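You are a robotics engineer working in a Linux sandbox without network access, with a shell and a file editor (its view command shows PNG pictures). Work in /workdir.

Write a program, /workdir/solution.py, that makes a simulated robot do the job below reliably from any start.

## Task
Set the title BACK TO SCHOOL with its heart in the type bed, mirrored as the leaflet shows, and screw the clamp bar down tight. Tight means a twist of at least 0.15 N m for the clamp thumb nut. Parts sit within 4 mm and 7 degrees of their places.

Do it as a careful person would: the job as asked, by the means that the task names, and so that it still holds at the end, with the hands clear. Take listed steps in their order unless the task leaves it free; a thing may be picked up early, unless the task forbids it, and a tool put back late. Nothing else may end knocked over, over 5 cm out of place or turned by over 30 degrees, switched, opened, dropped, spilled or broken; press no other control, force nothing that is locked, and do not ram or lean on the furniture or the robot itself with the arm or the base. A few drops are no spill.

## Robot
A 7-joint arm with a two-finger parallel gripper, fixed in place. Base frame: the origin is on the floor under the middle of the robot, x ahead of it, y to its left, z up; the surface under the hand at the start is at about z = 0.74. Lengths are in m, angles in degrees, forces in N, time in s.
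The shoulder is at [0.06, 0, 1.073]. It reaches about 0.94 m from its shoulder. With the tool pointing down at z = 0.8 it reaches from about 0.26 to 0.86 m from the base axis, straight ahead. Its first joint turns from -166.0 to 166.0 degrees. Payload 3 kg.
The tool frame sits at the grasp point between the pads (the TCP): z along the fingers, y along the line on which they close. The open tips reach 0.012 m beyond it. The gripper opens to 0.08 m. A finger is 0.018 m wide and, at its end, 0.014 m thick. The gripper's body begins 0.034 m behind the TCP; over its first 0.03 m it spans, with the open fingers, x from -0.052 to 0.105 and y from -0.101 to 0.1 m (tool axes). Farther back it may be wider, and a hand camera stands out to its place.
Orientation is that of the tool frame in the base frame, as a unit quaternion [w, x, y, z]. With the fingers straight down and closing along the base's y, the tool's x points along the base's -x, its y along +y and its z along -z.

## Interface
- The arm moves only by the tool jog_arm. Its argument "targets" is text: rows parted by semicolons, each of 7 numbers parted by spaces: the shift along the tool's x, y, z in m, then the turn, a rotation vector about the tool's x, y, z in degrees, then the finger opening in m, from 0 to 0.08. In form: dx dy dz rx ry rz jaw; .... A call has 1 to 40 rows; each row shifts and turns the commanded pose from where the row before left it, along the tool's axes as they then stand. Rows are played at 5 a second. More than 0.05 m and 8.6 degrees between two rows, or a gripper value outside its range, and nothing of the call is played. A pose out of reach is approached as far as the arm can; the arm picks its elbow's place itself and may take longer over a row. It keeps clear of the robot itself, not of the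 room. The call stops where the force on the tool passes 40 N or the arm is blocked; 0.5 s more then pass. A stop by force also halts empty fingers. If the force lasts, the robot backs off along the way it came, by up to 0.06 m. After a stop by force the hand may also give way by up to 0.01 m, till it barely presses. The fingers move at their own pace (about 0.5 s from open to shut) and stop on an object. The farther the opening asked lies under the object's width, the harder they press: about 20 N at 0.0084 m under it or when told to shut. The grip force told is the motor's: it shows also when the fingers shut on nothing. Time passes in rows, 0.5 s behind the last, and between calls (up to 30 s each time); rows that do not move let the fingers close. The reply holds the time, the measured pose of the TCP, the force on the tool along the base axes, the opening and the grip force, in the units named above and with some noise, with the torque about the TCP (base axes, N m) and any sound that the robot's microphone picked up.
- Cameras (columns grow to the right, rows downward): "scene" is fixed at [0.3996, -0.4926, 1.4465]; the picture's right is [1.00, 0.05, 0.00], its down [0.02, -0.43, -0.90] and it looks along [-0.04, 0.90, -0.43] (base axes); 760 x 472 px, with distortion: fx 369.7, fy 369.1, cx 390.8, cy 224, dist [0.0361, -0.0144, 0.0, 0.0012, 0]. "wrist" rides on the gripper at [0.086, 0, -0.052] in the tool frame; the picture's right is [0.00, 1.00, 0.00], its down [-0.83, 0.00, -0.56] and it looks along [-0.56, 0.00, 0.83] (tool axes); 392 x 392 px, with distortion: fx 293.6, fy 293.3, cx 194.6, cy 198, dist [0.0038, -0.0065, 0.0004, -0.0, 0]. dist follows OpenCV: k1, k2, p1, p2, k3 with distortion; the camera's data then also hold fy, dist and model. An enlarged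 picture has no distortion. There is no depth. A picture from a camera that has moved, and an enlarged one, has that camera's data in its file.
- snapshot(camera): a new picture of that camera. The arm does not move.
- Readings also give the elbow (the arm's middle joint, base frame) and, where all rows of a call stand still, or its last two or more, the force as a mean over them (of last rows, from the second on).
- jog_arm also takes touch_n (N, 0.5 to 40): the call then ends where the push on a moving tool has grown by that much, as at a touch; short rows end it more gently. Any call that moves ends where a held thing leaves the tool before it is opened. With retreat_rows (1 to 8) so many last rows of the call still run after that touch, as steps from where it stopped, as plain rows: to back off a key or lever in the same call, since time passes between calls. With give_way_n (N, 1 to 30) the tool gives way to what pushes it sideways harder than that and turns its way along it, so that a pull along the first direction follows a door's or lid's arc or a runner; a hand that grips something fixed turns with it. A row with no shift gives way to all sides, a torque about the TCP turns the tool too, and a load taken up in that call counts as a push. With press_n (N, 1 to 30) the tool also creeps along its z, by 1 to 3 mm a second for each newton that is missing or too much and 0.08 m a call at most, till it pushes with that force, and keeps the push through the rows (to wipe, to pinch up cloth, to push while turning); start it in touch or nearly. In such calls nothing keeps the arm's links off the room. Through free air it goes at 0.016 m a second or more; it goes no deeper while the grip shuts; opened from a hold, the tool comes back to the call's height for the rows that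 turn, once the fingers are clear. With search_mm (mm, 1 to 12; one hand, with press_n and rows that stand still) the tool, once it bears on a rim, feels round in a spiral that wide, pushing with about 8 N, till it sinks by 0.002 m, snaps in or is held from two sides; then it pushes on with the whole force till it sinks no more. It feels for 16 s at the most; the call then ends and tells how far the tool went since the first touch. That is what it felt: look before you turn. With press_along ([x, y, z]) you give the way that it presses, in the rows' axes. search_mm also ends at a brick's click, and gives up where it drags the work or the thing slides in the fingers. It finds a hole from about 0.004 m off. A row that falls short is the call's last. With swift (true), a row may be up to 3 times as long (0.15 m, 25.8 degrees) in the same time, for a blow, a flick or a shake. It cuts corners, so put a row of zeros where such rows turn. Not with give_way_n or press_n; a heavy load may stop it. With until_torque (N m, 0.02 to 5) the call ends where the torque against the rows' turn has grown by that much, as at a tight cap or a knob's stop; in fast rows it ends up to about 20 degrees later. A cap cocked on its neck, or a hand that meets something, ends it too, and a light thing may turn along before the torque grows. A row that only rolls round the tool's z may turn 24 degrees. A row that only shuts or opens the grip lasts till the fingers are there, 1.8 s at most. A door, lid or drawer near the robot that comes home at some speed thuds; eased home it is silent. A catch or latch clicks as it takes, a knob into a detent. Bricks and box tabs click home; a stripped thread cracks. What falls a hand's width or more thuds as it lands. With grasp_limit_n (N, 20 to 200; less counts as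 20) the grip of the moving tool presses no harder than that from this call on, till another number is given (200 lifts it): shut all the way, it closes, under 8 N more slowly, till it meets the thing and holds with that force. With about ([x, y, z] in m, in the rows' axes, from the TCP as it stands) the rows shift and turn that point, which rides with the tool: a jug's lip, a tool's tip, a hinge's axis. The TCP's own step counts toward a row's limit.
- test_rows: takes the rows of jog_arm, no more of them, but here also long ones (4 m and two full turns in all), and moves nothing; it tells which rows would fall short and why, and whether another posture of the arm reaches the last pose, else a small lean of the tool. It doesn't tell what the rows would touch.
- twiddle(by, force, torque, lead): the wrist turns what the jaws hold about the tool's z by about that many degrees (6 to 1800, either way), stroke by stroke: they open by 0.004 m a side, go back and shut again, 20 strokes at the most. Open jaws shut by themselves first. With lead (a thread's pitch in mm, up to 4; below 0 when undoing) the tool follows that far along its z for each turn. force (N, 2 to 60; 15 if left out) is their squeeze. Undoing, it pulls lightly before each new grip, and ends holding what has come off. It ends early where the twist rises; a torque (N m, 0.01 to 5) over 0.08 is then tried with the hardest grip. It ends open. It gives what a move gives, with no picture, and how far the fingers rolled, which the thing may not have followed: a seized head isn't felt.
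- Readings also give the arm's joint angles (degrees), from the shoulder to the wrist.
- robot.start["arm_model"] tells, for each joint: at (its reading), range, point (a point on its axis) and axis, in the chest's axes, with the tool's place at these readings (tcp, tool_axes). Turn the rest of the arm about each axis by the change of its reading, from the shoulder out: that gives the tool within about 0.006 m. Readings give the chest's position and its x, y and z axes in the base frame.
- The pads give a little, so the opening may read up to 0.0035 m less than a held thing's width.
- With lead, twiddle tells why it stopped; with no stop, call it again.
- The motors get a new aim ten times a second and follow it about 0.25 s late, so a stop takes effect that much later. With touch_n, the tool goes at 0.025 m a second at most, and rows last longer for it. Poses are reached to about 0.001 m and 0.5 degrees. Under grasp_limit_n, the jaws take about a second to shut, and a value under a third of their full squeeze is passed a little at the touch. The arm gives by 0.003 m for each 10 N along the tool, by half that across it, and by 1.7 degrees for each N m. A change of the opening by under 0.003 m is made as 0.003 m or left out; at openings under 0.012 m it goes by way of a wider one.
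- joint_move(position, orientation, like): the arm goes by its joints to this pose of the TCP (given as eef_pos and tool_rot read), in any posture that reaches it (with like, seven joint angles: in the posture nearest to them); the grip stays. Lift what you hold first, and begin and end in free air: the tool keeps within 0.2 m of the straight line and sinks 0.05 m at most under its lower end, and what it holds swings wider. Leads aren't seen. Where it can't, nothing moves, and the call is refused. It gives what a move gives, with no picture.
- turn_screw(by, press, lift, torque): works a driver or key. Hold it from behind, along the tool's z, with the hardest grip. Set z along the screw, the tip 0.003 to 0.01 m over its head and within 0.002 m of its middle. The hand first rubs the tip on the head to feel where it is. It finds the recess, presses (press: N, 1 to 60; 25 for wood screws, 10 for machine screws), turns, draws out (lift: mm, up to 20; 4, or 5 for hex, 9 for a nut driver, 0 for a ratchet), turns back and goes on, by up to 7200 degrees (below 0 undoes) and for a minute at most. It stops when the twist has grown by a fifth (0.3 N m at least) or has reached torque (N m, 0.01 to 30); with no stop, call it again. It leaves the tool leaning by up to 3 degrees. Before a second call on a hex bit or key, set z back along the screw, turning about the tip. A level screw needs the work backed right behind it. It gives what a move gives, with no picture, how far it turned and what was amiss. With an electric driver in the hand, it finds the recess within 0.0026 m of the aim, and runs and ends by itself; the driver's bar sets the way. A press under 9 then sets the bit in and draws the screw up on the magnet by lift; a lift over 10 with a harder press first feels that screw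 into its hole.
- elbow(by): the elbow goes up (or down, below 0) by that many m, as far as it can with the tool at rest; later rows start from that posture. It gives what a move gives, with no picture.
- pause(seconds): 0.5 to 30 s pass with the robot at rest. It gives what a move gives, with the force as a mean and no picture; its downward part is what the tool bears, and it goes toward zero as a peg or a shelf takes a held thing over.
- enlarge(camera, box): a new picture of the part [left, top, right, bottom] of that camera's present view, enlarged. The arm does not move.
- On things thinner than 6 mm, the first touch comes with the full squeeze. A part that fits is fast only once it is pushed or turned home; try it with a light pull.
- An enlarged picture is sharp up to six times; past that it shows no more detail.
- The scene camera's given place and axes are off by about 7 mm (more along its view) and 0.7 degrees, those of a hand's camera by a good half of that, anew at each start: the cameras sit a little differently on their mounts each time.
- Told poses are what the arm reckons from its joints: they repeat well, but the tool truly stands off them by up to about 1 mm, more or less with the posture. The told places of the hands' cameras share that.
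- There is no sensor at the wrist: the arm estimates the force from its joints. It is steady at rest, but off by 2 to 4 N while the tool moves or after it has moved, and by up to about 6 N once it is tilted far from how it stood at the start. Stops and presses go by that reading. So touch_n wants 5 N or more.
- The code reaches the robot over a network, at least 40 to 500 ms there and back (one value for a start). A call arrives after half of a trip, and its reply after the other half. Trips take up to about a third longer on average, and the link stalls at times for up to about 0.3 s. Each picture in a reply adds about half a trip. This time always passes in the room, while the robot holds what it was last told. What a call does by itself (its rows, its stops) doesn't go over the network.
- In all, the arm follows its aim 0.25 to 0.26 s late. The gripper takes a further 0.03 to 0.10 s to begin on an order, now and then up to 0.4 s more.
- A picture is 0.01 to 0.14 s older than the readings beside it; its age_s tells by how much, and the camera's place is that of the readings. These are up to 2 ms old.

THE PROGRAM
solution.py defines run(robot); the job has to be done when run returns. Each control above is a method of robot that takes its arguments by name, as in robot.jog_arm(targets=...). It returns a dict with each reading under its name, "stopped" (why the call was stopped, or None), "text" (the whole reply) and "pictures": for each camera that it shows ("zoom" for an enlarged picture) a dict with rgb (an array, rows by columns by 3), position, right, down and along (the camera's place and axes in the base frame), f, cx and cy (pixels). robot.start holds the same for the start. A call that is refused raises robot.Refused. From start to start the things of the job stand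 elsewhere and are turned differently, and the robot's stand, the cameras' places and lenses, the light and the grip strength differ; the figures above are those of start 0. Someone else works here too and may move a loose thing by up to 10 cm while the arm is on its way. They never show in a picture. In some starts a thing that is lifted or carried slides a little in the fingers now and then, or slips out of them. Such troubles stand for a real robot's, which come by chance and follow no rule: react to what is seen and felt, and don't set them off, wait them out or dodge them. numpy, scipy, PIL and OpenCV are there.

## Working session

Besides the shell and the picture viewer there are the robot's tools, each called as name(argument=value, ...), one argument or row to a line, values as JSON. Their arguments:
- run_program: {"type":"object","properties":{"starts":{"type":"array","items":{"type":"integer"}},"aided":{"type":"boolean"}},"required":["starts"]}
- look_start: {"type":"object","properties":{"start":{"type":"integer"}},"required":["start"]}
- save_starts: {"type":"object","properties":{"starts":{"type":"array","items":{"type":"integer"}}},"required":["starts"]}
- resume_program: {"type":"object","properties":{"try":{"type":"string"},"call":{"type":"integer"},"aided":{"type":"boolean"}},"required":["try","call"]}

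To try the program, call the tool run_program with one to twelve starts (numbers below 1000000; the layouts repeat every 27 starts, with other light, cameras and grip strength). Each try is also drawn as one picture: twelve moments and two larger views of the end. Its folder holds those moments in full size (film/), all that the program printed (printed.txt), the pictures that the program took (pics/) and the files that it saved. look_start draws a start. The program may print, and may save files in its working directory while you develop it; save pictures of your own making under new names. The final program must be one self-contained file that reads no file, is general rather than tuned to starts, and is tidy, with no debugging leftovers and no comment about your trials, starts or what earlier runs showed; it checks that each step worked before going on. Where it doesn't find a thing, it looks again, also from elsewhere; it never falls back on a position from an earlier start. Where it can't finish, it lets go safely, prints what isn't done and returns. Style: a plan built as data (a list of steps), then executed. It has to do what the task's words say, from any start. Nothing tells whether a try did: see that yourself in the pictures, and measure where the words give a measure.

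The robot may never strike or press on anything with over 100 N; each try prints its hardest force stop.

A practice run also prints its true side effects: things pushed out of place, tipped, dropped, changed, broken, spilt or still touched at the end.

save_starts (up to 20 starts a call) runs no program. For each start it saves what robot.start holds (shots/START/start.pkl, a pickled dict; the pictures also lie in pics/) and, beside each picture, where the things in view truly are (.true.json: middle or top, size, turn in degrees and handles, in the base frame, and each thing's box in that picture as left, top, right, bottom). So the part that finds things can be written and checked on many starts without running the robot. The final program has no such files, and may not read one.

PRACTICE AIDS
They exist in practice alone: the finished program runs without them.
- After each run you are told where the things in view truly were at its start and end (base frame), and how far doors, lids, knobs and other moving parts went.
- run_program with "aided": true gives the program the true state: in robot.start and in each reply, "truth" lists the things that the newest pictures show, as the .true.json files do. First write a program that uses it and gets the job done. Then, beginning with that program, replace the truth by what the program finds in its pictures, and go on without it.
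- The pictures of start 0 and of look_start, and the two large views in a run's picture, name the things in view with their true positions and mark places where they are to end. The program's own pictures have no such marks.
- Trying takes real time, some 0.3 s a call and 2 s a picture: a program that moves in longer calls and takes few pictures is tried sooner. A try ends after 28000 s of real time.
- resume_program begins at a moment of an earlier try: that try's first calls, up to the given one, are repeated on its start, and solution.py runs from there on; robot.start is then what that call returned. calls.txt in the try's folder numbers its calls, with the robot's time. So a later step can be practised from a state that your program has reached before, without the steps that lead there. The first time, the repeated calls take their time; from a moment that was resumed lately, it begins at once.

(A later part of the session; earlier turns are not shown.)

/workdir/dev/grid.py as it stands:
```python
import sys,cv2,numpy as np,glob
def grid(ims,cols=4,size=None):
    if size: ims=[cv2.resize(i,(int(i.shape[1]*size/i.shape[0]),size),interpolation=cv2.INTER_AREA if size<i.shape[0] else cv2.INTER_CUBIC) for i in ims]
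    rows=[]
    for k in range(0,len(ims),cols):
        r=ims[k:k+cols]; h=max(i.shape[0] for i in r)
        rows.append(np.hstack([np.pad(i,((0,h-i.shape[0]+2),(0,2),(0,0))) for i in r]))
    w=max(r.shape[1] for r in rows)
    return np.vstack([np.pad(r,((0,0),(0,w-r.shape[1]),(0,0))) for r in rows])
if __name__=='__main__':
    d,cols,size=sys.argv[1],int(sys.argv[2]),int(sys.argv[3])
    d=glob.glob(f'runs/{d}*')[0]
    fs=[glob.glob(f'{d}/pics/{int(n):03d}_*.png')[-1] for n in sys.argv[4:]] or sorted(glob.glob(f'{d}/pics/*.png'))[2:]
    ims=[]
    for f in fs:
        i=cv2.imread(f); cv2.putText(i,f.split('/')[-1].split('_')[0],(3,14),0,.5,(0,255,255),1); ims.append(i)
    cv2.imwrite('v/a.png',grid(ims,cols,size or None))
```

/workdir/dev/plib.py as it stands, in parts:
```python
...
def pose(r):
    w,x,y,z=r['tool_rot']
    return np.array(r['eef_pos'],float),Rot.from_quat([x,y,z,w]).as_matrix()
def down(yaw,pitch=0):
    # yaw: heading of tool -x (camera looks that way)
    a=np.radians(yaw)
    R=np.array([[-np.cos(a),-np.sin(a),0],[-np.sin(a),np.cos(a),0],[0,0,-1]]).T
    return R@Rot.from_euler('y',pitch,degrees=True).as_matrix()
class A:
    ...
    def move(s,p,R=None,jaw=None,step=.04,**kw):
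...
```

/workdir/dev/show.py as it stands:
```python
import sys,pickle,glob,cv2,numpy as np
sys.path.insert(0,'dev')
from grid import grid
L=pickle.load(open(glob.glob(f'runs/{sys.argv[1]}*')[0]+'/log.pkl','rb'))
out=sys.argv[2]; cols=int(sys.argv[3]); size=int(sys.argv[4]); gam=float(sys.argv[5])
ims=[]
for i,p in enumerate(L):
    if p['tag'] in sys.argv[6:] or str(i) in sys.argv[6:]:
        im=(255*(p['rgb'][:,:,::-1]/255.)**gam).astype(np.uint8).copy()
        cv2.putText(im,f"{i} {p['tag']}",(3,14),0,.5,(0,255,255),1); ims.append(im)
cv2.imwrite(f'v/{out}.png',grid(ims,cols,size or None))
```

```bash
cd /workdir; grep '^    ' runs/007_start6/printed.txt | head -36; python3 dev/show.py 007 a 6 260 .8 glyph bar nut
```

```text
    0 [ 1.5  0.4 -0.7] [-0.25 -0.06  0.18] [-11.3, 14.0, 10.7, 139.2, -5.9, 27.2, -75.8]
    0 [ 1.5  0.4 -0.6] [-0.25 -0.06  0.18] [-11.3, 14.0, 10.7, 139.2, -5.9, 27.2, -75.8]
    [0.0003, 0, 0] [ 1.2  0.4 -0.6] [-0.25 -0.06  0.18] [-11.3, 14.0, 10.7, 139.2, -5.9, 27.2, -75.8]
    [0.0003, 0, 0] [ 0.9  0.4 -0.6] [-0.25 -0.06  0.18] [-11.3, 14.0, 10.7, 139.2, -5.9, 27.2, -75.8]
    [0.0003, 0, 0] [ 0.6  0.4 -0.6] [-0.25 -0.06  0.18] [-11.3, 14.0, 10.7, 139.2, -5.9, 27.2, -75.8]
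    [0.0003, 0, 0] [ 1.   1.  -0.8] [-0.25 -0.06  0.18] [-11.2, 14.1, 10.7, 139.0, -6.0, 27.3, -75.7]
    [0.0003, 0, 0] [ 0.7  1.  -0.8] [-0.25 -0.06  0.18] [-11.2, 14.1, 10.7, 139.0, -6.0, 27.3, -75.7]
    [0.0003, 0, 0] [ 0.4  1.  -0.8] [-0.25 -0.06  0.18] [-11.2, 14.1, 10.7, 139.0, -6.0, 27.3, -75.7]
    [0.0003, 0, 0] [ 0.7  0.2 -0.6] [-0.25 -0.06  0.18] [-11.3, 14.1, 10.6, 138.9, -6.0, 27.3, -75.8]
    [0.0003, 0, 0] [ 1.1  0.8 -0.7] [-0.25 -0.06  0.18] [-11.2, 14.2, 10.6, 138.7, -6.0, 27.4, -75.7]
    [0, -0.0002, 0] [ 1.1  1.  -0.7] [-0.25 -0.06  0.18] [-11.2, 14.2, 10.6, 138.7, -6.0, 27.4, -75.7]
    [0, -0.0002, 0] [ 1.1  1.2 -0.7] [-0.25 -0.06  0.18] [-11.2, 14.2, 10.6, 138.7, -6.0, 27.4, -75.7]
    [0, -0.0002, 0] [ 0.4  0.7 -0.8] [-0.25 -0.06  0.18] [-11.3, 14.1, 10.6, 138.9, -6.0, 27.3, -75.8]
    [0, -0.0002, 0] [ 0.4  0.9 -0.8] [-0.25 -0.06  0.18] [-11.3, 14.1, 10.6, 138.9, -6.0, 27.3, -75.8]
    [0, -0.0002, 0] [ 0.4  1.1 -0.8] [-0.25 -0.06  0.18] [-11.3, 14.1, 10.6, 138.9, -6.0, 27.3, -75.8]
    [0, -0.0002, 0] [ 1.1  0.5 -0.7] [-0.25 -0.06  0.18] [-11.3, 14.2, 10.6, 138.7, -6.0, 27.4, -75.8]
    [0, -0.0002, 0] [ 1.1  0.7 -0.7] [-0.25 -0.06  0.18] [-11.3, 14.2, 10.6, 138.7, -6.0, 27.4, -75.8]
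    [0, -0.0002, 0] [ 1.1  0.9 -0.7] [-0.25 -0.06  0.18] [-11.3, 14.2, 10.6, 138.7, -6.0, 27.4, -75.8]
    [0, 0, 0.003] [ 1.   1.1 -0.9] [-0.25 -0.06  0.18] [-11.4, 13.8, 10.7, 138.8, -5.8, 27.8, -76.0]
    [0, 0, -0.003] [ 1.   0.9 -0.6] [-0.25 -0.06  0.18] [-11.3, 14.2, 10.6, 138.7, -6.0, 27.4, -75.8]
    [0, 0, 0.003] [ 1.2  0.9 -1.4] [-0.25 -0.06  0.18] [-11.4, 13.9, 10.7, 138.8, -5.8, 27.7, -76.0]
    [0, 0, -0.003] [ 1.2  1.  -0.7] [-0.25 -0.06  0.18] [-11.3, 14.2, 10.6, 138.7, -6.0, 27.4, -75.8]
    [0, 0, 0.003] [ 1.   1.2 -1.2] [-0.25 -0.06  0.18] [-11.4, 13.9, 10.7, 138.8, -5.8, 27.7, -76.0]
    [0, 0, -0.003] [ 1.1  1.2 -0.7] [-0.25 -0.06  0.18] [-11.3, 14.2, 10.6, 138.8, -6.0, 27.4, -75.8]
    [0, 0, 0.02] [ 0.5  0.2 -0.9] [-0.09 -0.07  0.18] [-11.8, 11.2, 11.2, 139.0, -4.7, 30.0, -76.9]
    [0, 0, -0.02] [ 0.5  0.3 -1.1] [-0.25 -0.06  0.18] [-11.4, 14.2, 10.6, 138.9, -6.0, 27.3, -75.9]
    [0, 0, 0.02] [ 0.7  0.6 -1. ] [-0.25 -0.06  0.18] [-11.8, 11.3, 11.3, 138.9, -4.7, 30.1, -76.8]
    [0, 0, -0.02] [ 0.7  0.4 -0.8] [-0.25 -0.06  0.18] [-11.5, 14.2, 10.7, 138.8, -6.0, 27.4, -75.9]
    [0.003, 0, 0] [ 0.8  0.9 -0.7] [-0.25 -0.06  0.18] [-11.4, 14.5, 10.7, 138.2, -6.1, 27.6, -75.8]
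    [-0.003, 0, 0] [ 0.6  1.  -0.9] [-0.25 -0.06  0.18] [-11.4, 14.2, 10.7, 138.8, -6.0, 27.3, -75.8]
    [0.003, 0, 0] [ 0.3  0.8 -0.8] [-0.25 -0.06  0.18] [-11.4, 14.5, 10.7, 138.3, -6.1, 27.5, -75.8]
    [-0.003, 0, 0] [ 0.4  1.1 -0.9] [-0.25 -0.06  0.18] [-11.4, 14.2, 10.7, 138.9, -6.0, 27.3, -75.8]
    [0, 0, 0.2] [ 0.4  1.1 -0.9] [-0.25 -0.06 -0.02] [-11.4, 14.2, 10.7, 138.9, -6.0, 27.3, -75.8]
    [0, 0, 0.2] [ 0.5  1.1 -0.9] [-0.25 -0.06  0.19] [-11.5, 14.2, 10.8, 138.9, -6.1, 27.3, -76.3]
    [0, 0, 0.2] [ 0.4  1.1 -0.9] [-0.25 -0.06 -0.01] [-11.5, 14.2, 10.8, 138.9, -6.1, 27.3, -76.3]
    [0, 0, 0.2] [ 0.5  1.1 -0.9] [-0.25 -0.06 -0.21] [-11.5, 14.2, 10.8, 138.9, -6.1, 27.3, -76.3]
```

View /workdir/v/a.png

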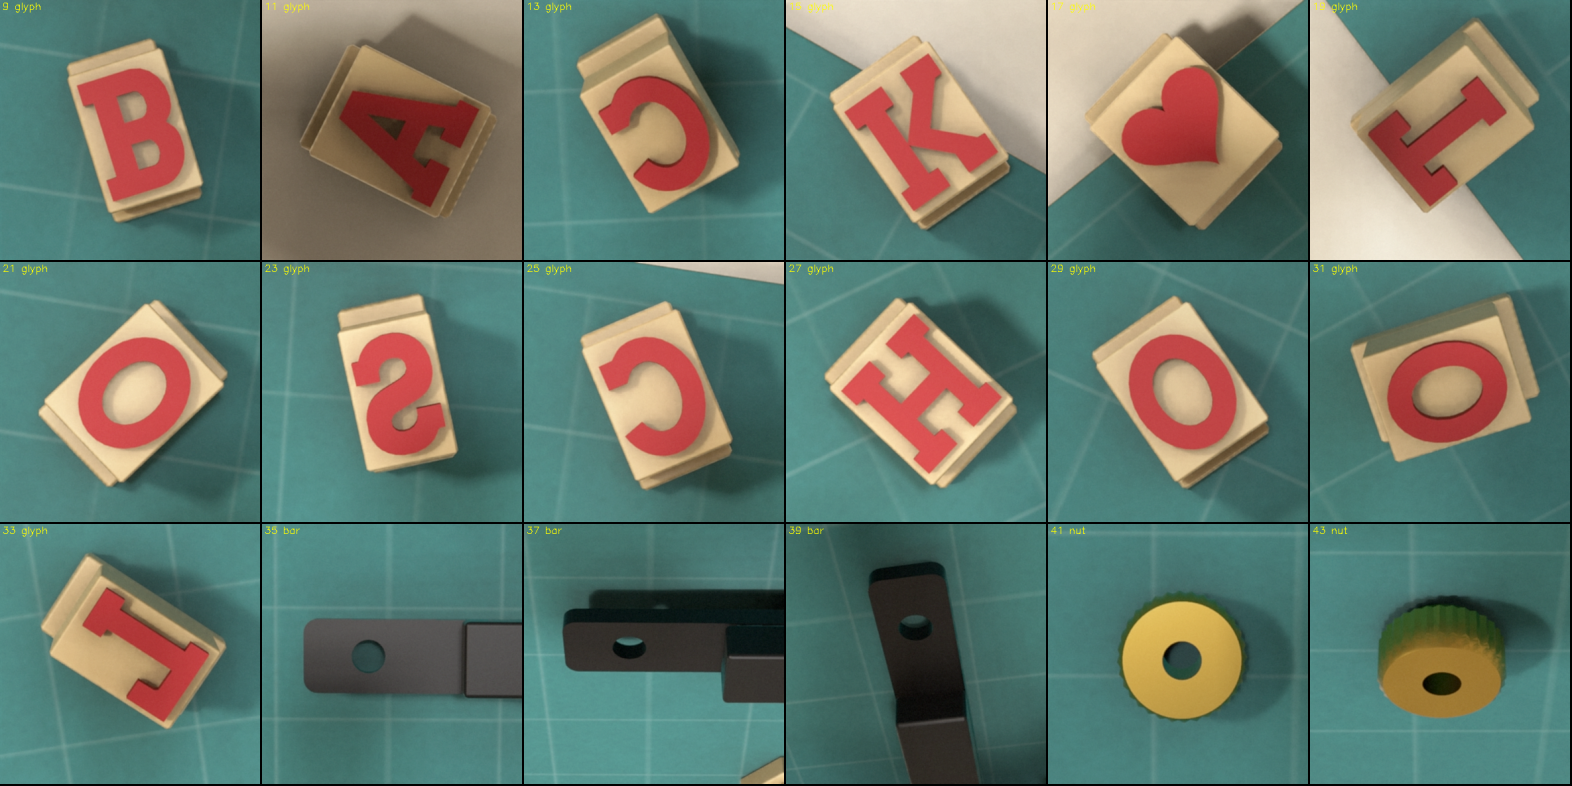

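```bash
cd /workdir
cat > dev/p4.py <<'E'
import builtins
def run(robot):
    a=A(robot); out=[]
    rng=np.random.default_rng(0)
    global print
    print=lambda *x:None
    for yaw,pitch,kw,n in ((0,0,{},40),(20,0,{},40),(20,0,dict(touch_n=10),25),(20,15,{},25)):
        a.move([.55,0,.85],down(yaw,pitch),.03)
        for i in range(n):
            r0=a.move(np.array([.55,0,.85])+rng.uniform(-.003,.003,3),**kw)
            r=robot.pause(seconds=.5)
            out.append((yaw,pitch,bool(kw),a.p.copy(),a.R.copy(),pose(r0),pose(r),r['joint angles']))
    a.move([.55,0,.85],down(20),.03)
    for i in range(30):
        r0=a.move(a.p,down(20)@Rot.from_rotvec(rng.uniform(-1.5,1.5,3),degrees=True).as_matrix())
        r=robot.pause(seconds=.5)
        out.append((-1,0,False,a.p.copy(),a.R.copy(),pose(r0),pose(r),r['joint angles']))
    pickle.dump(out,open('q.pkl','wb'))
E
cat dev/plib.py dev/p4.py > solution.py
```

```text
(no output)
```

run_program(
  starts=[6],
  aided=true,
)

```text
start 6: the program ran to its end; ended at 358 s after 325 calls; force stops 0; side effects: none; picture: runs/008_start6/film.png
truly, at the start (base frame, m): steel type bed middle [0.513, -0.086, 0.759], turned 20.0 degrees; letter b type block middle [0.621, 0.086, 0.758], turned -64.0 degrees; letter a type block middle [0.397, -0.381, 0.752], turned 105.0 degrees; letter c type block middle [0.765, -0.032, 0.758], turned 117.0 degrees; letter k type block middle [0.505, 0.25, 0.758], turned -25.0 degrees; heart type block middle [0.505, -0.362, 0.758], turned 97.0 degrees; letter t type block middle [0.628, -0.424, 0.758], turned -177.0 degrees; letter o type block middle [0.573, 0.081, 0.758], turned -127.0 degrees; letter s type block middle [0.707, 0.046, 0.758],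 turned -74.0 degrees; letter c type block middle [0.524, 0.066, 0.758], turned 121.0 degrees; letter h type block middle [0.606, -0.266, 0.758], turned -69.0 degrees; letter o type block middle [0.552, 0.216, 0.758], turned 149.0 degrees; letter o type block middle [0.676, -0.348, 0.758], turned -11.0 degrees; letter l type block middle [0.742, -0.11, 0.758], turned 138.0 degrees; black clamp bar middle [0.67, -0.05, 0.759], turned -90.0 degrees; clamp thumb nut middle [0.706, 0.158, 0.751], turned 8.0 degrees
truly, at the end (base frame, m): steel type bed middle [0.513, -0.086, 0.759], turned 20.0 degrees; letter b type block middle [0.621, 0.086, 0.758], turned -64.0 degrees; letter a type block middle [0.397, -0.381, 0.752], turned 105.0 degrees; letter c type block middle [0.765, -0.032, 0.758], turned 117.0 degrees; letter k type block middle [0.505, 0.25, 0.758], turned -25.0 degrees; letter o type block middle [0.573, 0.081, 0.758], turned -127.0 degrees; letter s type block middle [0.707, 0.046, 0.758], turned -74.0 degrees; letter c type block middle [0.524, 0.066, 0.758], turned 121.0 degrees; letter o type block middle [0.552, 0.216, 0.758], turned 149.0 degrees; letter l type block middle [0.742, -0.11, 0.758], turned 138.0 degrees; black clamp bar middle [0.67, -0.05, 0.759], turned -90.0 degrees; clamp thumb nut middle [0.706, 0.158, 0.751], turned 8.0 degrees; clamp thumb nut middle [0.612, 0.028, 0.751], turned 146.0 degrees; teal project board middle [0.66, -0.05, 0.746], turned -90.0 degrees; letter e type block middle [0.555, 0.279, 0.758], turned -90.0 degrees; letter n type block middle [0.62, 0.279, 0.758], turned -90.0 degrees
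```

```bash
cd /workdir; python3 -c "import matplotlib; print(matplotlib.__version__)"; cat > dev/q.py <<'E'
import pickle,numpy as np,glob
from scipy.spatial.transform import Rotation as Rot
np.set_printoptions(precision=2,suppress=True,linewidth=150)
Q=pickle.load(open(glob.glob('runs/008*/q.pkl')[0],'rb'))
for key in dict.fromkeys(q[:3] for q in Q):
    S=[q for q in Q if q[:3]==key]
    c=np.array([q[3] for q in S])*1000; m=np.array([q[6][0] for q in S])*1000; m0=np.array([q[5][0] for q in S])*1000
    if key[0]<0:
        print('pos',(m-c).std(0))
        c=np.array([Rot.from_matrix(q[4]@S[0][4].T).as_rotvec(degrees=True) for q in S])*2; m=np.array([Rot.from_matrix(q[6][1]@S[0][4].T).as_rotvec(degrees=True) for q in S])*2
    print(key,'err mean',(m-c).mean(0),'std',(m-c).std(0),'settle',(m-m0).std(0))
    for nm,X in(('abs',m-m[0]),('diff',np.diff(m,axis=0))):
        best=[]
        for ang in range(0,180):
            u=np.array([np.cos(np.radians(ang)),np.sin(np.radians(ang)),0])
            for per in np.arange(.5,1.5,.01): best.append((round(abs(np.exp(2j*np.pi*(X@u)/per).mean()),2),ang,round(per,2)))
        best.sort(reverse=True)
        b2=[b for b in best if 30<abs(b[1]-best[0][1])<150][0]
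        print('  ',nm,np.array(best[0]),np.array(b2),'z',np.array(max((abs(np.exp(2j*np.pi*X[:,2]/per).mean()),per) for per in np.arange(.5,1.5,.01))))
    if key==(0,0,False):
        for i in range(1,14): print(c[i]-c[i-1],m[i]-m[i-1],m[i]-c[i])
E
python3 dev/q.py
```

```text
(0, 0, False) err mean [-0.2   0.45  0.1 ] std [0.28 0.33 0.31] settle [0.15 0.19 0.18]
   abs [ 0.43 63.    0.82] [  0.41 106.     0.61] z [0.44 0.98]
   diff [  0.44 103.     0.51] [ 0.44 48.    0.78] z [0.36 0.68]
[-3.72  3.26  5.23] [-4.2  2.7  5.2] [-0.1   0.22 -0.28]
[ 3.54 -0.5  -2.21] [ 3.6 -0.3 -2. ] [-0.04  0.42 -0.06]
[ 1.97  0.52 -3.25] [ 2.4  0.8 -3.3] [ 0.39  0.7  -0.12]
[-0.47 -4.69  4.36] [-0.7 -4.8  4.4] [ 0.16  0.6  -0.08]
[-4.09  4.98 -1.13] [-4.   4.4 -1. ] [0.25 0.02 0.05]
[ 0.74 -2.64 -3.08] [ 0.5 -2.  -2.5] [0.   0.66 0.63]
[-1.05  1.49  3.71] [-1.3  1.2  3.1] [-0.25  0.38  0.02]
[ 2.95 -1.72  2.1 ] [ 3.  -1.8  2.4] [-0.19  0.3   0.32]
[ 2.19  1.81 -2.08] [ 2.3  2.1 -2.1] [-0.09  0.59  0.3 ]
[-1.75 -1.78 -3.09] [-1.8 -1.8 -3.2] [-0.13  0.57  0.19]
[0.2  0.82 1.05] [-0.1  0.   1.2] [-0.43 -0.25  0.34]
[-1.41  2.18  3.74] [-0.9  2.4  3.2] [ 0.08 -0.04 -0.2 ]
[-0.77 -1.91 -3.67] [-1.2 -0.8 -3. ] [-0.35  1.07  0.47]
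(20, 0, False) err mean [-0.31  0.33  0.59] std [0.28 0.29 0.24] settle [0.1 0.1 0.2]
   abs [  0.45 153.     0.77] [ 0.41 82.    0.66] z [0.28 0.68]
   diff [ 0.51 17.    0.61] [ 0.46 84.    0.72] z [0.36 0.96]
(20, 0, True) err mean [-0.21  0.63  0.86] std [0.25 0.27 0.25] settle [0.1  0.08 0.18]
   abs [ 0.53 11.    0.61] [  0.51 130.     0.51] z [0.63 1.15]
   diff [  0.62 129.     1.  ] [  0.52 160.     1.06] z [0.41 0.93]
(20, 15, False) err mean [0.11 0.29 0.88] std [0.23 0.27 0.27] settle [0.15 0.12 0.13]
   abs [ 0.52 12.    0.79] [  0.51 128.     0.97] z [0.31 1.37]
   diff [ 0.58 81.    1.01] [  0.53 179.     1.26] z [0.41 1.17]
pos [0.2 0.2 0.1]
(-1, 0, False) err mean [0.03 0.02 0.05] std [0.25 0.38 0.29] settle [1.68 1.57 1.58]
   abs [  0.53 170.     0.6 ] [ 0.52 85.    0.93] z [0.4  0.54]
   diff [  0.51 172.     0.55] [  0.48 138.     0.52] z [0.41 0.65]Traceback (most recent call last):
  File "<string>", line 1, in <module>
    import matplotlib; print(matplotlib.__version__)
    ^^^^^^^^^^^^^^^^^
ModuleNotFoundError: No module named 'matplotlib'
```

```bash
cd /workdir && cat > dev/q2.py <<'E'
import pickle,numpy as np,glob
from scipy.spatial.transform import Rotation as Rot
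np.set_printoptions(precision=2,suppress=True,linewidth=150,floatmode='fixed',sign=' ')
Q=pickle.load(open(glob.glob('runs/008*/q.pkl')[0],'rb'))
R=Rot.from_euler('z',39,degrees=True).as_matrix()
o=np.array([.55,0,.85])
for key in [(20,0,False),(20,0,True)]:
    S=[q for q in Q if q[:3]==key][:20]
    c=np.array([q[3]-o for q in S])*1000@R; m=np.array([q[6][0]-o for q in S])*1000@R; m0=np.array([q[5][0]-o for q in S])*1000@R
    b=(m-c).mean(0)
    for i in range(len(S)): print(c[i],m0[i]-b,m[i]-b,m[i]-b-c[i])
    print()
E
python3 dev/q2.py
```

```text
[-0.99  0.26  2.80] [-0.95 -0.15  2.35] [-0.87 -0.21  2.35] [ 0.12 -0.47 -0.45]
[-0.62 -1.36 -1.55] [-0.77 -1.19 -1.15] [-0.91 -1.21 -1.25] [-0.29  0.15  0.30]
[ 0.77 -2.74 -2.25] [ 0.77 -2.95 -2.45] [ 0.83 -2.87 -2.35] [ 0.06 -0.13 -0.10]
[-0.66  1.20  0.32] [-0.46  1.26  0.55] [-0.30  1.13  0.45] [ 0.36 -0.07  0.12]
[ 1.67 -0.89 -1.27] [ 1.67 -0.72 -1.55] [ 1.59 -0.66 -1.45] [-0.08  0.23 -0.18]
[ 0.80  1.81  0.76] [ 0.80  2.17  0.55] [ 0.95  2.04  0.45] [ 0.16  0.23 -0.31]
[ 1.65 -2.34  0.32] [ 2.27 -2.37  0.45] [ 2.19 -2.30  0.55] [ 0.55  0.04  0.23]
[ 1.75  1.27 -2.13] [ 2.06  1.02 -2.35] [ 2.13  0.96 -2.15] [ 0.38 -0.31 -0.02]
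[ 1.11  2.26 -2.74] [ 1.08  2.20 -2.05] [ 1.02  2.12 -2.75] [-0.10 -0.14 -0.01]
[ 1.19 -1.61  1.98] [ 1.24 -2.05  2.65] [ 1.09 -1.92  2.35] [-0.10 -0.31  0.37]
[-2.79  1.22 -2.53] [-2.41  1.55 -2.45] [-2.33  1.49 -2.35] [ 0.47  0.26  0.18]
[-0.14 -1.63  1.22] [ 0.18 -2.09  1.45] [ 0.10 -2.03  1.25] [ 0.24 -0.40  0.03]
[ 0.66 -3.42  2.19] [ 0.16 -3.23  2.55] [ 0.22 -3.15  2.35] [-0.44  0.26  0.16]
[-2.50  1.11 -0.42] [-2.40  0.77 -0.25] [-2.40  0.77 -0.25] [ 0.11 -0.34  0.17]
[ 1.75  2.26  1.65] [ 1.28  2.29  1.55] [ 1.28  2.29  1.45] [-0.46  0.03 -0.21]
[-1.76 -0.35  2.18] [-1.84  0.19  2.55] [-1.76  0.12  2.55] [ 0.00  0.48  0.37]
[ 1.82 -1.39 -0.93] [ 1.56 -1.02 -1.15] [ 1.55 -0.88 -1.05] [-0.27  0.51 -0.12]
[ 1.61 -2.73 -1.90] [ 1.43 -2.46 -2.55] [ 1.43 -2.46 -2.35] [-0.19  0.27 -0.45]
[ 2.95  0.02  1.01] [ 2.52  0.00  0.85] [ 2.66  0.02  0.65] [-0.29 -0.00 -0.36]
[ 3.74  0.25  1.49] [ 3.60 -0.10  1.95] [ 3.52 -0.03  1.75] [-0.23 -0.29  0.26]

[ 0.27  3.36  1.81] [ 0.10  3.34  1.35] [ 0.23  3.50  1.55] [-0.04  0.14 -0.26]
[ 1.10  1.53  0.62] [ 1.08  1.52  0.55] [ 1.14  1.60  0.65] [ 0.04  0.07  0.03]
[ 2.29  1.34 -2.61] [ 1.86  1.53 -2.55] [ 1.84  1.67 -2.35] [-0.44  0.33  0.26]
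[ 1.12 -1.82 -1.05] [ 1.31 -2.01 -1.45] [ 1.23 -1.95 -1.55] [ 0.11 -0.13 -0.50]
[ 3.37 -0.55 -0.09] [ 3.25 -0.88 -0.35] [ 3.25 -0.88 -0.45] [-0.12 -0.33 -0.36]
[ 1.06  2.05 -2.48] [ 0.94  1.51 -2.75] [ 1.01  1.45 -2.65] [-0.05 -0.61 -0.17]
[ 2.06  0.56  1.80] [ 2.10  0.56  2.25] [ 1.96  0.55  1.95] [-0.10 -0.01  0.16]
[ 0.29  2.05 -1.65] [ 0.17  2.00 -1.95] [ 0.17  2.00 -1.65] [-0.12 -0.06 -0.00]
[-0.95  0.13  0.25] [-0.60 -0.08  0.35] [-0.60 -0.08  0.15] [ 0.35 -0.21 -0.10]
[-2.16  1.03 -3.00] [-1.71  0.95 -2.85] [-2.14  1.04 -2.85] [ 0.01  0.01  0.15]
[ 2.47  0.72 -2.17] [ 2.34  1.02 -2.65] [ 2.26  1.08 -2.55] [-0.21  0.36 -0.38]
[ 2.16  0.73  2.89] [ 1.98  1.05  3.15] [ 1.98  1.05  2.95] [-0.18  0.32  0.06]
[ 1.32 -1.65  2.88] [ 1.54 -1.56  2.95] [ 1.54 -1.56  2.85] [ 0.23  0.10 -0.03]
[ 2.22 -1.77  1.52] [ 2.26 -1.62  1.85] [ 2.26 -1.62  1.95] [ 0.04  0.15  0.43]
[ 1.84 -1.67  2.18] [ 2.18 -1.56  1.95] [ 2.18 -1.56  1.95] [ 0.34  0.11 -0.23]
[ 0.16 -1.72  1.61] [ 0.18 -1.49  1.95] [ 0.32 -1.47  1.95] [ 0.16  0.25  0.34]
[-1.20 -2.16 -0.65] [-1.13 -2.48 -0.55] [-1.06 -2.54 -0.35] [ 0.15 -0.38  0.30]
[-2.08  1.50 -0.43] [-2.47  1.43 -0.25] [-2.47  1.43 -0.35] [-0.39 -0.06  0.08]
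[-0.03  0.69 -2.26] [ 0.20  0.43 -2.05] [ 0.20  0.43 -1.85] [ 0.22 -0.26  0.41]
[ 2.72 -0.78  1.94] [ 2.84 -0.42  1.75] [ 2.72 -0.58  1.75] [ 0.00  0.20 -0.19]
```

```bash
cd /workdir
mkdir -p src && cat > dev/cal.py <<'E'
# dev calibration by the mat grid
import numpy as np,cv2,pickle,glob,sys
from scipy.spatial.transform import Rotation as Rot
from scipy.optimize import least_squares
np.set_printoptions(precision=3,suppress=True,linewidth=160)
def se3(v):
    T=np.eye(4); T[:3,:3]=Rot.from_rotvec(v[3:6]).as_matrix(); T[:3,3]=v[:3]; return T
def vec(T): return np.r_[T[:3,3],Rot.from_matrix(T[:3,:3]).as_rotvec()]
def mmdeg(T): v=vec(T); return np.r_[v[:3]*1000,np.degrees(v[3:])]
def T_of(p):
    R=np.array([p['right'],p['down'],p['along']]).T; u,_,v=np.linalg.svd(R); T=np.eye(4); T[:3,:3]=u@v; T[:3,3]=p['position']; return T
s_=.5625;c_=np.sqrt(1-s_*s_)
MOUNT=np.array([[0,-c_,-s_,.08635],[1,0,0,0],[0,-s_,c_,-.0519],[0,0,0,1]])
inv=np.linalg.inv
def pr(p,T,P):
    Q=(P-T[:3,3])@T[:3,:3]; return Q[...,:2]/Q[...,2:]*p['f']+[p['cx']-.5,p['cy']-.5]
def rect(p,T,x0,y0,n,m,res,z):
    X,Y=np.meshgrid(x0+np.arange(n)*res,y0+np.arange(m)*res,indexing='ij')
    uv=pr(p,T,np.dstack([X,Y,0*X+z])).astype('f4')
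    return cv2.remap(p['rgb'],uv[...,0],uv[...,1],cv2.INTER_CUBIC)
def back(p,T,uv,z):
    d=np.c_[(uv-[p['cx']-.5,p['cy']-.5])/p['f'],np.ones(len(uv))]@T[:3,:3].T
    return T[:3,3]+d*((z-T[2,3])/d[:,2])[:,None]
def ridges(p):
    im=p['rgb'].astype('f4'); T=T_of(p)
    s=max(1.0,p['f']/300*.6)
    g=cv2.GaussianBlur(np.log(im[...,0]+10),(0,0),s)
    b=cv2.GaussianBlur(im,(0,0),1)
    teal=cv2.erode(((b[...,1]>1.18*b[...,0])&(b[...,2]>1.1*b[...,0])&(b[...,1]>45)).astype('u1'),np.ones((int(7*s),)*2),borderValue=0)>0
    gy,gx=np.gradient(g); gxy,gxx=np.gradient(gx); gyy,_=np.gradient(gy)
    lam=(gxx+gyy)/2-np.sqrt(((gxx-gyy)/2)**2+gxy**2); ang=.5*np.arctan2(2*gxy,gxx-gyy)+np.pi/2
    nx,ny=np.cos(ang),np.sin(ang); t=-(gx*nx+gy*ny)/(lam-1e-9)
    ok=teal&(lam*s*s<-.012)&(abs(t)<.5)
    y,x=np.nonzero(ok); uv=np.c_[x+(t*nx)[ok],y+(t*ny)[ok]]; tn=np.c_[-ny[ok],nx[ok]]
    k=np.random.default_rng(0).permutation(len(uv))[:600]
    return uv[k],tn[k]
if __name__=='__main__':
    run=sys.argv[1]
    L=pickle.load(open(glob.glob(f'runs/{run}*')[0]+'/log.pkl','rb'))
    D=[]
    for i,p in enumerate(L):
        if p['tag']=='fing': continue
        uv,tn=ridges(p); T=T_of(p)
        if len(uv)<30: continue
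        P=back(p,T,uv,.746); d=back(p,T,uv+tn,.746)-P; d/=np.linalg.norm(d,axis=1)[:,None]
        ok=(abs(d[:,:2]).max(1)>.97)&(np.linalg.norm(P-T[:3,3],axis=1)<.35); ax=abs(d[:,:2]).argmin(1)
        D.append((i,uv[ok],ax[ok]))
    def coords(x,i,uv,ax,E=np.eye(4)):
        P=back(L[i],T_of(L[i])@se3(x[:6])@E,uv,x[9])
        P=(P-[.66,-.05,0])@Rot.from_euler('z',x[10]).as_matrix()
        return P[np.arange(len(P)),ax]-x[6:8][ax]
    x=np.r_[np.zeros(6),0,0,.025,.746,0]
    i,uv,ax=max((d for d in D if L[d[0]]['f']<300),key=lambda d:len(d[1]))
    c=coords(x,i,uv,ax)
    for a in (0,1):
        per=max(np.arange(.018,.03,.0001),key=lambda q:abs(np.exp(2j*np.pi*c[ax==a]/q).mean())); print('period',per)
        x[6+a]=np.angle(np.mean(np.concatenate([np.exp(2j*np.pi*coords(x,*d)[d[2]==a]/.025) for d in D])))/2/np.pi*.025
    wrap=lambda c,q:(c+q/2)%q-q/2
    for fs in (.003,.001,.0003):
        r=least_squares(lambda x:np.concatenate([wrap(coords(x,*d),x[8]) for d in D]),x,loss='cauchy',f_scale=fs,x_scale=np.r_[[1]*8,.1,1,1]); x=r.x
    print('mount err (cam axes)',x[:3]*1000,np.degrees(x[3:6]),'grid',x[6:9]*1000,'z',x[9],'yaw',np.degrees(x[10]),'med',np.median(abs(r.fun))*1000)
    print('cam in tool',(MOUNT@se3(x[:6]))[:3,3]*1000)
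    groups={}
    for d in D: groups.setdefault(L[d[0]]['last']['clock'],[]).append(d)
    Ts={}
    for k,g in groups.items():
        r=least_squares(lambda e:np.concatenate([wrap(coords(x,*d,se3(e)),x[8]) for d in g]+[e[:3]*.3,e[3:]*1]),np.zeros(6),loss='cauchy',f_scale=.0002)
        T0=T_of(L[g[0][0]])@se3(x[:6]); T=T0@se3(r.x); Ts[k]=T
        print(g[0][0],len(g),T0[:3,3],(T[:3,3]-T0[:3,3])*1000,np.degrees(r.x[3:]),'%.3f'%(np.median(abs(r.fun))*1000))
    pickle.dump(dict(corr=se3(x[:6]),z=x[9],Ts=Ts),open(f'dev/cal{run}.pkl','wb'))
E
python3 dev/cal.py 006; python3 dev/cal.py 007
```

```text
period 0.025199999999999955
period 0.025199999999999955
mount err (cam axes) [ 2.262  2.096 -1.595] [-0.07   0.063 -0.046] grid [ 0.429 -0.248 25.39 ] z 0.7460766314027324 yaw 0.0432354006651464 med 0.12501001516124038
cam in tool [ 85.514   2.262 -54.397]
12 7 [ 0.577 -0.047  0.983] [-0.021 -0.154 -0.024] [-0.001  0.011 -0.026] 0.049
21 7 [ 0.435 -0.047  0.932] [ 0.072 -0.425 -0.086] [-0.012  0.068  0.048] 0.033
30 9 [ 0.573 -0.19   0.932] [-0.183 -0.187  0.31 ] [-0.004 -0.009 -0.024] 0.082
39 9 [0.577 0.092 0.932] [-0.186 -0.742  0.558] [ 0.216  0.046 -0.012] 0.043
48 7 [ 0.685 -0.052  0.953] [-0.01  -0.095  0.081] [ 0.011 -0.015 -0.055] 0.033
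57 1 [ 0.563 -0.21   0.949] [-0.059 -0.114  0.511] [ 0.    -0.001 -0.006] 0.028
58 1 [ 0.412 -0.188  0.877] [-0.179 -0.036  1.42 ] [ 0.272 -0.002  0.006] 0.015
59 1 [ 0.537 -0.359  0.876] [ 0.072 -0.014  0.554] [-0.001  0.002  0.002] 0.027
60 1 [ 0.693 -0.232  0.894] [ 0.189 -0.162  0.491] [ 0.004 -0.004  0.003] 0.019
61 1 [ 0.553 -0.242  0.946] [ 0.009 -0.134  1.53 ] [-0.     0.    -0.003] 0.011
62 1 [ 0.481 -0.103  0.895] [ 0.129  0.088 -0.203] [-0.001 -0.001  0.009] 0.030
63 1 [ 0.583 -0.063  0.878] [ 0.015 -0.233 -0.354] [-0.004  0.007  0.   ] 0.026
period 0.025199999999999955
period 0.025099999999999956
mount err (cam axes) [-2.799  1.142 -1.274] [ 0.117  0.502 -0.253] grid [ 0.606  0.166 25.411] z 0.7458768215355783 yaw 0.019468162319258298 med 0.09949840943921512
cam in tool [ 86.123  -2.799 -53.596]
8 2 [0.621 0.084 0.959] [-0.103 -0.508  0.1  ] [-0.061  0.114 -0.019] 0.064
10 1 [ 0.395 -0.383  0.953] [-0.011 -0.001  0.041] [-0.001 -0.    -0.001] 0.087
12 2 [ 0.722 -0.033  0.955] [ 0.085  0.417 -0.04 ] [ 0.002 -0.067 -0.022] 0.073
14 2 [0.508 0.248 0.959] [-0.045  0.04   0.265] [-0.     0.006 -0.005] 0.056
16 2 [ 0.504 -0.364  0.96 ] [ 0.005  0.204 -0.316] [-0.001  0.005  0.013] 0.098
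18 2 [ 0.591 -0.399  0.955] [ 0.514 -0.314  0.073] [ 0.145  0.001 -0.014] 0.059
20 2 [0.575 0.079 0.959] [ 0.115 -0.592  0.162] [ 0.001  0.125 -0.033] 0.041
22 2 [0.688 0.042 0.958] [ 0.093  0.031 -0.064] [ 0.003 -0.004 -0.006] 0.035
24 2 [0.526 0.064 0.958] [-0.1    0.094  0.156] [-0.    -0.003 -0.017] 0.071
26 2 [ 0.604 -0.266  0.959] [-0.002 -0.222  0.087] [ 0.031 -0.003 -0.013] 0.089
28 2 [0.555 0.213 0.96 ] [-0.072 -0.176  0.1  ] [-0.003  0.003 -0.025] 0.035
30 2 [ 0.638 -0.33   0.954] [ 0.371 -0.198  0.086] [ 0.086 -0.006 -0.031] 0.050
32 2 [ 0.706 -0.107  0.955] [-0.053 -0.434 -0.176] [ 0.002  0.08  -0.   ] 0.062
34 2 [ 0.655 -0.152  0.959] [-0.006  0.191 -0.016] [ 0.006 -0.002 -0.023] 0.075
36 2 [ 0.518 -0.152  0.889] [ 0.064 -0.025 -0.143] [-0.011  0.015  0.052] 0.080
38 2 [ 0.65  -0.29   0.902] [ 0.256 -0.18  -0.079] [-0.052  0.073  0.067] 0.068
40 2 [0.673 0.157 0.949] [ 0.112 -0.147  0.132] [ 0.003  0.006 -0.002] 0.050
42 2 [0.549 0.156 0.875] [ 0.033  0.115 -0.004] [0.011 0.023 0.062] 0.053
```

```bash
cd /workdir
cat > dev/m1.py <<'E'
import sys; sys.path.insert(0,'dev')
from cal import *
from grid import grid
L=pickle.load(open('runs/006_start17/log.pkl','rb')); C=pickle.load(open('dev/cal006.pkl','rb'))
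def TT(i): return C['Ts'].get(L[i]['last']['clock'],T_of(L[i])@C['corr'])
from scipy.signal import find_peaks
from scipy.ndimage import gaussian_filter1d as g1
def prof(idx,axis,lo,hi,at,z,w=.004,thr=.012):
    res=.00005; s=np.arange(lo,hi,res); t=np.arange(at-w,at+w,.0002)
    S,Tt=np.meshgrid(s,t,indexing='ij')
    P=np.dstack([S,Tt,0*S+z] if axis==0 else [Tt,S,0*S+z])+[.575,-.05,0]
    out=[]
    for i in idx:
        uv=pr(L[i],TT(i),P).astype('f4'); ok=((uv>3)&(uv<388)).all((1,2))
        if ok.sum()<20: continue
        v=np.log(cv2.remap(L[i]['rgb'].astype('f4'),uv[...,0],uv[...,1],cv2.INTER_CUBIC,borderMode=cv2.BORDER_REPLICATE).mean(1)+10)
        g=g1(v,1.5,axis=0,order=1); m=np.linalg.norm(g,axis=1)*ok
        pk,_=find_peaks(m,height=thr*2)
        print(i,' '.join('%.2f(%+d)'%(s[k]*1000,100*m[k]*np.sign(g[k].sum())) for k in pk if ok[max(0,k-3):k+4].all()))
if __name__=='__main__':
  for z in (.760,):
    for name,idx in (('top',range(13,21)),('from -x',range(22,30)),('from -y',range(31,39)),('from +y',range(40,48)),('from +x',range(49,57))):
        print(name,TT(idx[0])[:3,3]-[.575,-.05,z],'across at .085'); prof(idx[4:],0,-.07,.07,.085,z)
        print(' across at .045'); prof(idx,0,-.07,.07,.045,z)
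        if 'x' not in name:
          for at in(-.021,.021): print(' along at',at); prof(idx[at>0::2],1,-.15,.15,at,z)
E
python3 dev/m1.py
```

```text
top [0.002 0.003 0.223] across at .085
17 -46.05(+19) -45.70(-18) -45.35(+3) -36.85(-19) -36.50(+19) -36.20(-4) -35.95(+11) -5.55(-14) -5.25(+6) -5.00(-12) -4.65(+18) 5.50(-13) 5.80(+5) 6.05(-11) 6.40(+17)
18 -5.25(+7) -5.00(-11) -4.70(+17) 5.50(-14) 5.80(+9) 6.05(-12) 6.45(+17) 36.70(-15) 37.30(-11) 37.80(+20) 38.25(-3) 46.25(-16) 46.60(+16)
19 -46.05(+20) -45.70(-19) -45.35(+2) -36.85(-19) -36.50(+19) -36.20(-4) -35.95(+10) -5.55(-14) -5.25(+6) -5.00(-12) -4.65(+18) 5.50(-13) 5.80(+6) 6.05(-12) 6.40(+17)
20 -5.65(-13) -5.35(+11) -5.05(-13) -4.65(+15) 5.55(-14) 5.85(+3) 6.10(-10) 6.45(+20) 36.65(-15) 37.30(-7) 37.85(+20) 38.25(-3) 46.20(-14) 46.60(+12)
 across at .045
17 -46.05(+25) -45.65(-21) -37.50(+3) -36.75(-14) -36.35(+2) -36.00(-3) -35.65(+11) -34.90(+2) -5.05(-28) -4.55(+24) 5.30(-22) 5.90(+26) 6.60(+2)
18 -5.00(-31) -4.55(+24) 5.30(-23) 5.85(+22) 6.65(+2) 36.65(-33) 37.00(+3) 37.30(-6) 37.90(+31) 38.30(-6) 46.30(-21) 46.60(+16) 46.95(-4)
 along at -0.021
13 -126.40(-4) -126.15(+26)
15 -56.90(+5) -56.45(-32) -55.75(+3) -55.35(-2) -55.05(-3) -54.70(+36)
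17 54.10(+2) 55.25(-9) 55.60(+29) 56.15(-14) 56.60(-3)
19 125.35(-5) 125.50(+7) 125.75(-15)
 along at 0.021
14 -126.40(-10) -126.15(+24)
16 -70.15(+4) -69.75(-28) -69.30(-11) -68.40(-3) -68.15(+3) -67.70(+33)
18 67.15(-21) 67.50(+2) 68.50(-6) 68.90(+31) 69.50(-10)
20 125.40(-5) 125.60(+6) 125.85(-14) 129.75(+2)
from -x [-0.14   0.002  0.172] across at .085
26 -34.95(-22) -34.25(+11) -3.35(-21) -2.90(+11) -2.50(+15) -1.90(-8) 7.35(+3) 7.85(-22) 8.20(+9) 8.65(+16) 9.25(-9)
27 7.45(+3) 7.90(-24) 8.40(+15) 8.60(+18) 9.20(-9) 39.30(-17) 39.75(+13) 40.00(+18) 40.70(-9) 48.85(+6) 68.05(+3) 68.80(-2)
28 -51.40(+19) -47.65(+4) -47.30(+4) -46.65(-8) -46.35(-7) -45.75(+4) -45.60(+4) -45.20(-12) -44.80(+4) -44.60(+4) -44.05(+11) -43.60(-4) -34.80(-23) -34.25(+12) -33.55(+2)
29 -3.30(-26) -2.95(+12) -2.55(+18) -1.95(-8) 7.45(+3) 7.90(-24) 8.40(+15) 8.60(+18) 9.20(-9)
 across at .045
26 -51.45(+26) -51.10(-6) -50.75(+3) -49.70(+2) -47.70(+5) -47.40(+3) -47.00(+2) -46.60(-14) -45.80(+3) -45.55(+2) -45.25(-9) -44.65(+3) -44.15(+13) -43.60(-5) -43.20(+2) -34.95(-15) -34.70(+13) -7.35(-2) -6.60(-20) -6.25(+3) -5.95(-5) -5.35(+2) -4.85(+2) -4.45(-5) -3.85(+2) -3.05(+13) -2.50(+22) -1.95(-14) 7.55(-2) 7.95(+3)
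27 -7.30(-3) -6.65(-21) -6.25(+2) -5.70(-2) -4.40(-3) -3.05(+12) -2.50(+24) -1.95(-15) 7.55(-6) 7.90(+5) 33.85(-2) 34.00(-2) 34.85(-14) 35.40(+2) 36.25(-4) 37.50(+2) 37.90(-5) 39.45(+12) 40.10(+21) 40.75(-15) 48.85(+6) 68.70(-4) 69.00(-3) 69.25(-2) 69.60(-3) 69.80(-3)
from -y [-0.002 -0.14   0.172] across at .085
35 -46.15(+26) -45.75(-19) -36.95(-11) -36.60(+6) -36.00(+7) -5.65(-9) -5.25(+8) -4.95(-9) -4.60(+9) 5.60(-8)
36 -5.55(-8) -5.20(+6) -4.90(-5) -4.60(+9) 5.60(-9) 5.90(+4) 6.20(-5) 6.55(+9) 37.00(-7) 37.55(-12) 37.95(+13) 46.50(-3) 46.85(+12) 47.20(-8)
37 -46.20(+23) -45.80(-18) -37.00(-11) -36.65(+6) -36.05(+6) -5.60(-13) -5.25(+11) -4.95(-7) -4.60(+11) 5.60(-10) 5.95(+6) 6.25(-6) 6.55(+10)
38 -5.60(-9) -5.25(+5) -4.95(-9) -4.60(+13) 5.50(-5) 5.85(+4) 6.15(-9) 6.55(+9) 37.00(-6) 37.55(-11) 37.95(+12) 46.50(-2) 46.80(+10) 47.20(-7)
 across at .045
35 -46.15(+27) -45.75(-21) -36.95(-7) -35.90(-5) -35.60(+12) -5.15(+11) -4.85(-11) -4.55(+10)
36 -5.45(-2) -5.15(+14) -4.85(-11) -4.55(+9) 5.60(-7) 5.90(+12) 6.20(-9) 36.50(-7) 37.60(-3) 38.00(+11) 46.60(-5) 46.90(+11)
 along at -0.021
31 
33 -54.55(-3) -54.25(+4) -54.00(-5)
35 57.70(+19) 58.60(-11)
37 128.50(+3)
 along at 0.021
32 -67.90(-5) -67.60(+10) -67.30(-8)
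34 -67.90(-4) -67.60(+13) -67.35(-12)
36 65.20(-2) 71.05(+13) 71.90(-2)
38 65.05(-6) 65.45(+5) 70.85(+10) 71.05(+11) 72.00(-4) 128.50(+3) 128.70(+3)
from +y [0.002 0.141 0.172] across at .085
46 -46.40(+23) -46.05(-22) -45.70(+14) -37.50(-14) -36.80(+7) -36.50(-6) -36.15(+20) -6.00(-15) -5.40(+9) -5.10(-11) -4.65(+20) 5.15(-14) 5.65(+7) 6.00(-15) 6.50(+20)
47 -4.65(+19) 5.15(-14) 5.65(+8) 6.00(-15) 6.50(+21) 36.75(-12) 37.05(+8) 37.40(-19) 37.95(+21) 38.40(-6) 46.40(-11) 46.75(+9) 47.05(-4) 55.20(+3) 56.05(-3)
 across at .045
44 -46.35(+24) -46.00(-21) -45.70(+20) -37.45(-22) -36.75(+9) -35.75(-2) -35.40(+8) -34.95(+6) -5.15(-36) -4.65(+29) 5.20(-22) 5.85(+13) 6.65(+5)
45 5.20(-22) 5.80(+12) 6.60(+5) 36.50(-12) 37.45(-10) 38.00(+27) 38.40(-8) 46.45(-16) 46.75(+9) 55.20(+3) 56.05(-3)
 along at -0.021
40 -137.00(-6) -136.75(-6) -129.65(-6) -129.15(+20)
42 -59.65(+2) -58.55(-24) -57.90(-10) -52.55(+8) -52.15(+3) -51.95(+3) -51.50(+2) -49.55(+6) -49.30(+5) -49.05(+5) -48.85(+5) -48.65(+5)
44 53.55(-19) 53.85(+22) 54.10(-2)
46 
 along at 0.021
41 -129.00(+3) -72.85(+2) -71.80(-19) -71.20(-9) -69.55(+2) -67.85(+2) -65.90(-4) -65.45(+9) -64.70(+3) -62.10(+4) -61.90(+4) -61.70(+4) -61.45(+3)
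43 -72.85(+3) -71.85(-20) -71.15(-10) -69.55(+3) -67.75(+3) -65.75(+6) -64.85(+3) -64.65(+3) -62.20(+4) -61.95(+4) -61.75(+4) -61.50(+4) -61.30(+3)
45 66.90(-17) 67.20(+19)
47 66.90(-19) 67.25(+18)
from +x [ 0.11  -0.002  0.193] across at .085
53 -61.50(-16) -55.40(+2) -54.75(-3) -47.55(+5) -47.10(-9) -39.15(+4) -38.20(-14) -37.80(+19) -37.45(-2)
54 -7.70(+3) -6.85(-11) -6.40(+11) 3.40(+2) 4.30(-10) 4.85(+9)
55 -61.50(-16) -54.75(-3) -47.50(+10) -47.15(-13) -39.15(+3) -38.25(-10) -37.80(+19) -37.45(-4) -7.70(+4) -6.80(-12) -6.35(+16) 3.45(+3) 4.30(-10) 4.70(+11) 5.00(+10)
56 -7.70(+3) -6.80(-11) -6.35(+12) 3.40(+2) 4.30(-10) 4.80(+10) 35.65(-12) 36.00(+14) 36.50(+7) 45.35(-11) 46.25(-3) 46.55(+6) 46.80(-2) 47.05(+17) 47.50(-18) 48.65(+3) 48.90(-2) 49.75(+7)
 across at .045
53 -61.50(-19) -54.70(-2) -47.45(+8) -47.10(-14) -39.10(+8) -38.60(-8) -38.00(-12) -34.40(+4) -33.80(+2) -33.40(+3) -6.35(-11) -6.05(+15) 3.45(+8) 3.85(-8) 4.45(-13) 5.75(+2) 7.05(+4) 8.00(+4)
54 -6.35(-8) -6.00(+11) 3.45(+6) 3.85(-6) 4.50(-13) 5.90(+2) 7.05(+7) 8.20(+2) 36.15(-8) 36.45(+10) 44.70(+3) 45.35(-13) 46.50(+6) 46.75(-3) 47.05(+15) 47.55(-15) 48.55(+3) 48.80(-2) 49.65(+4)
```

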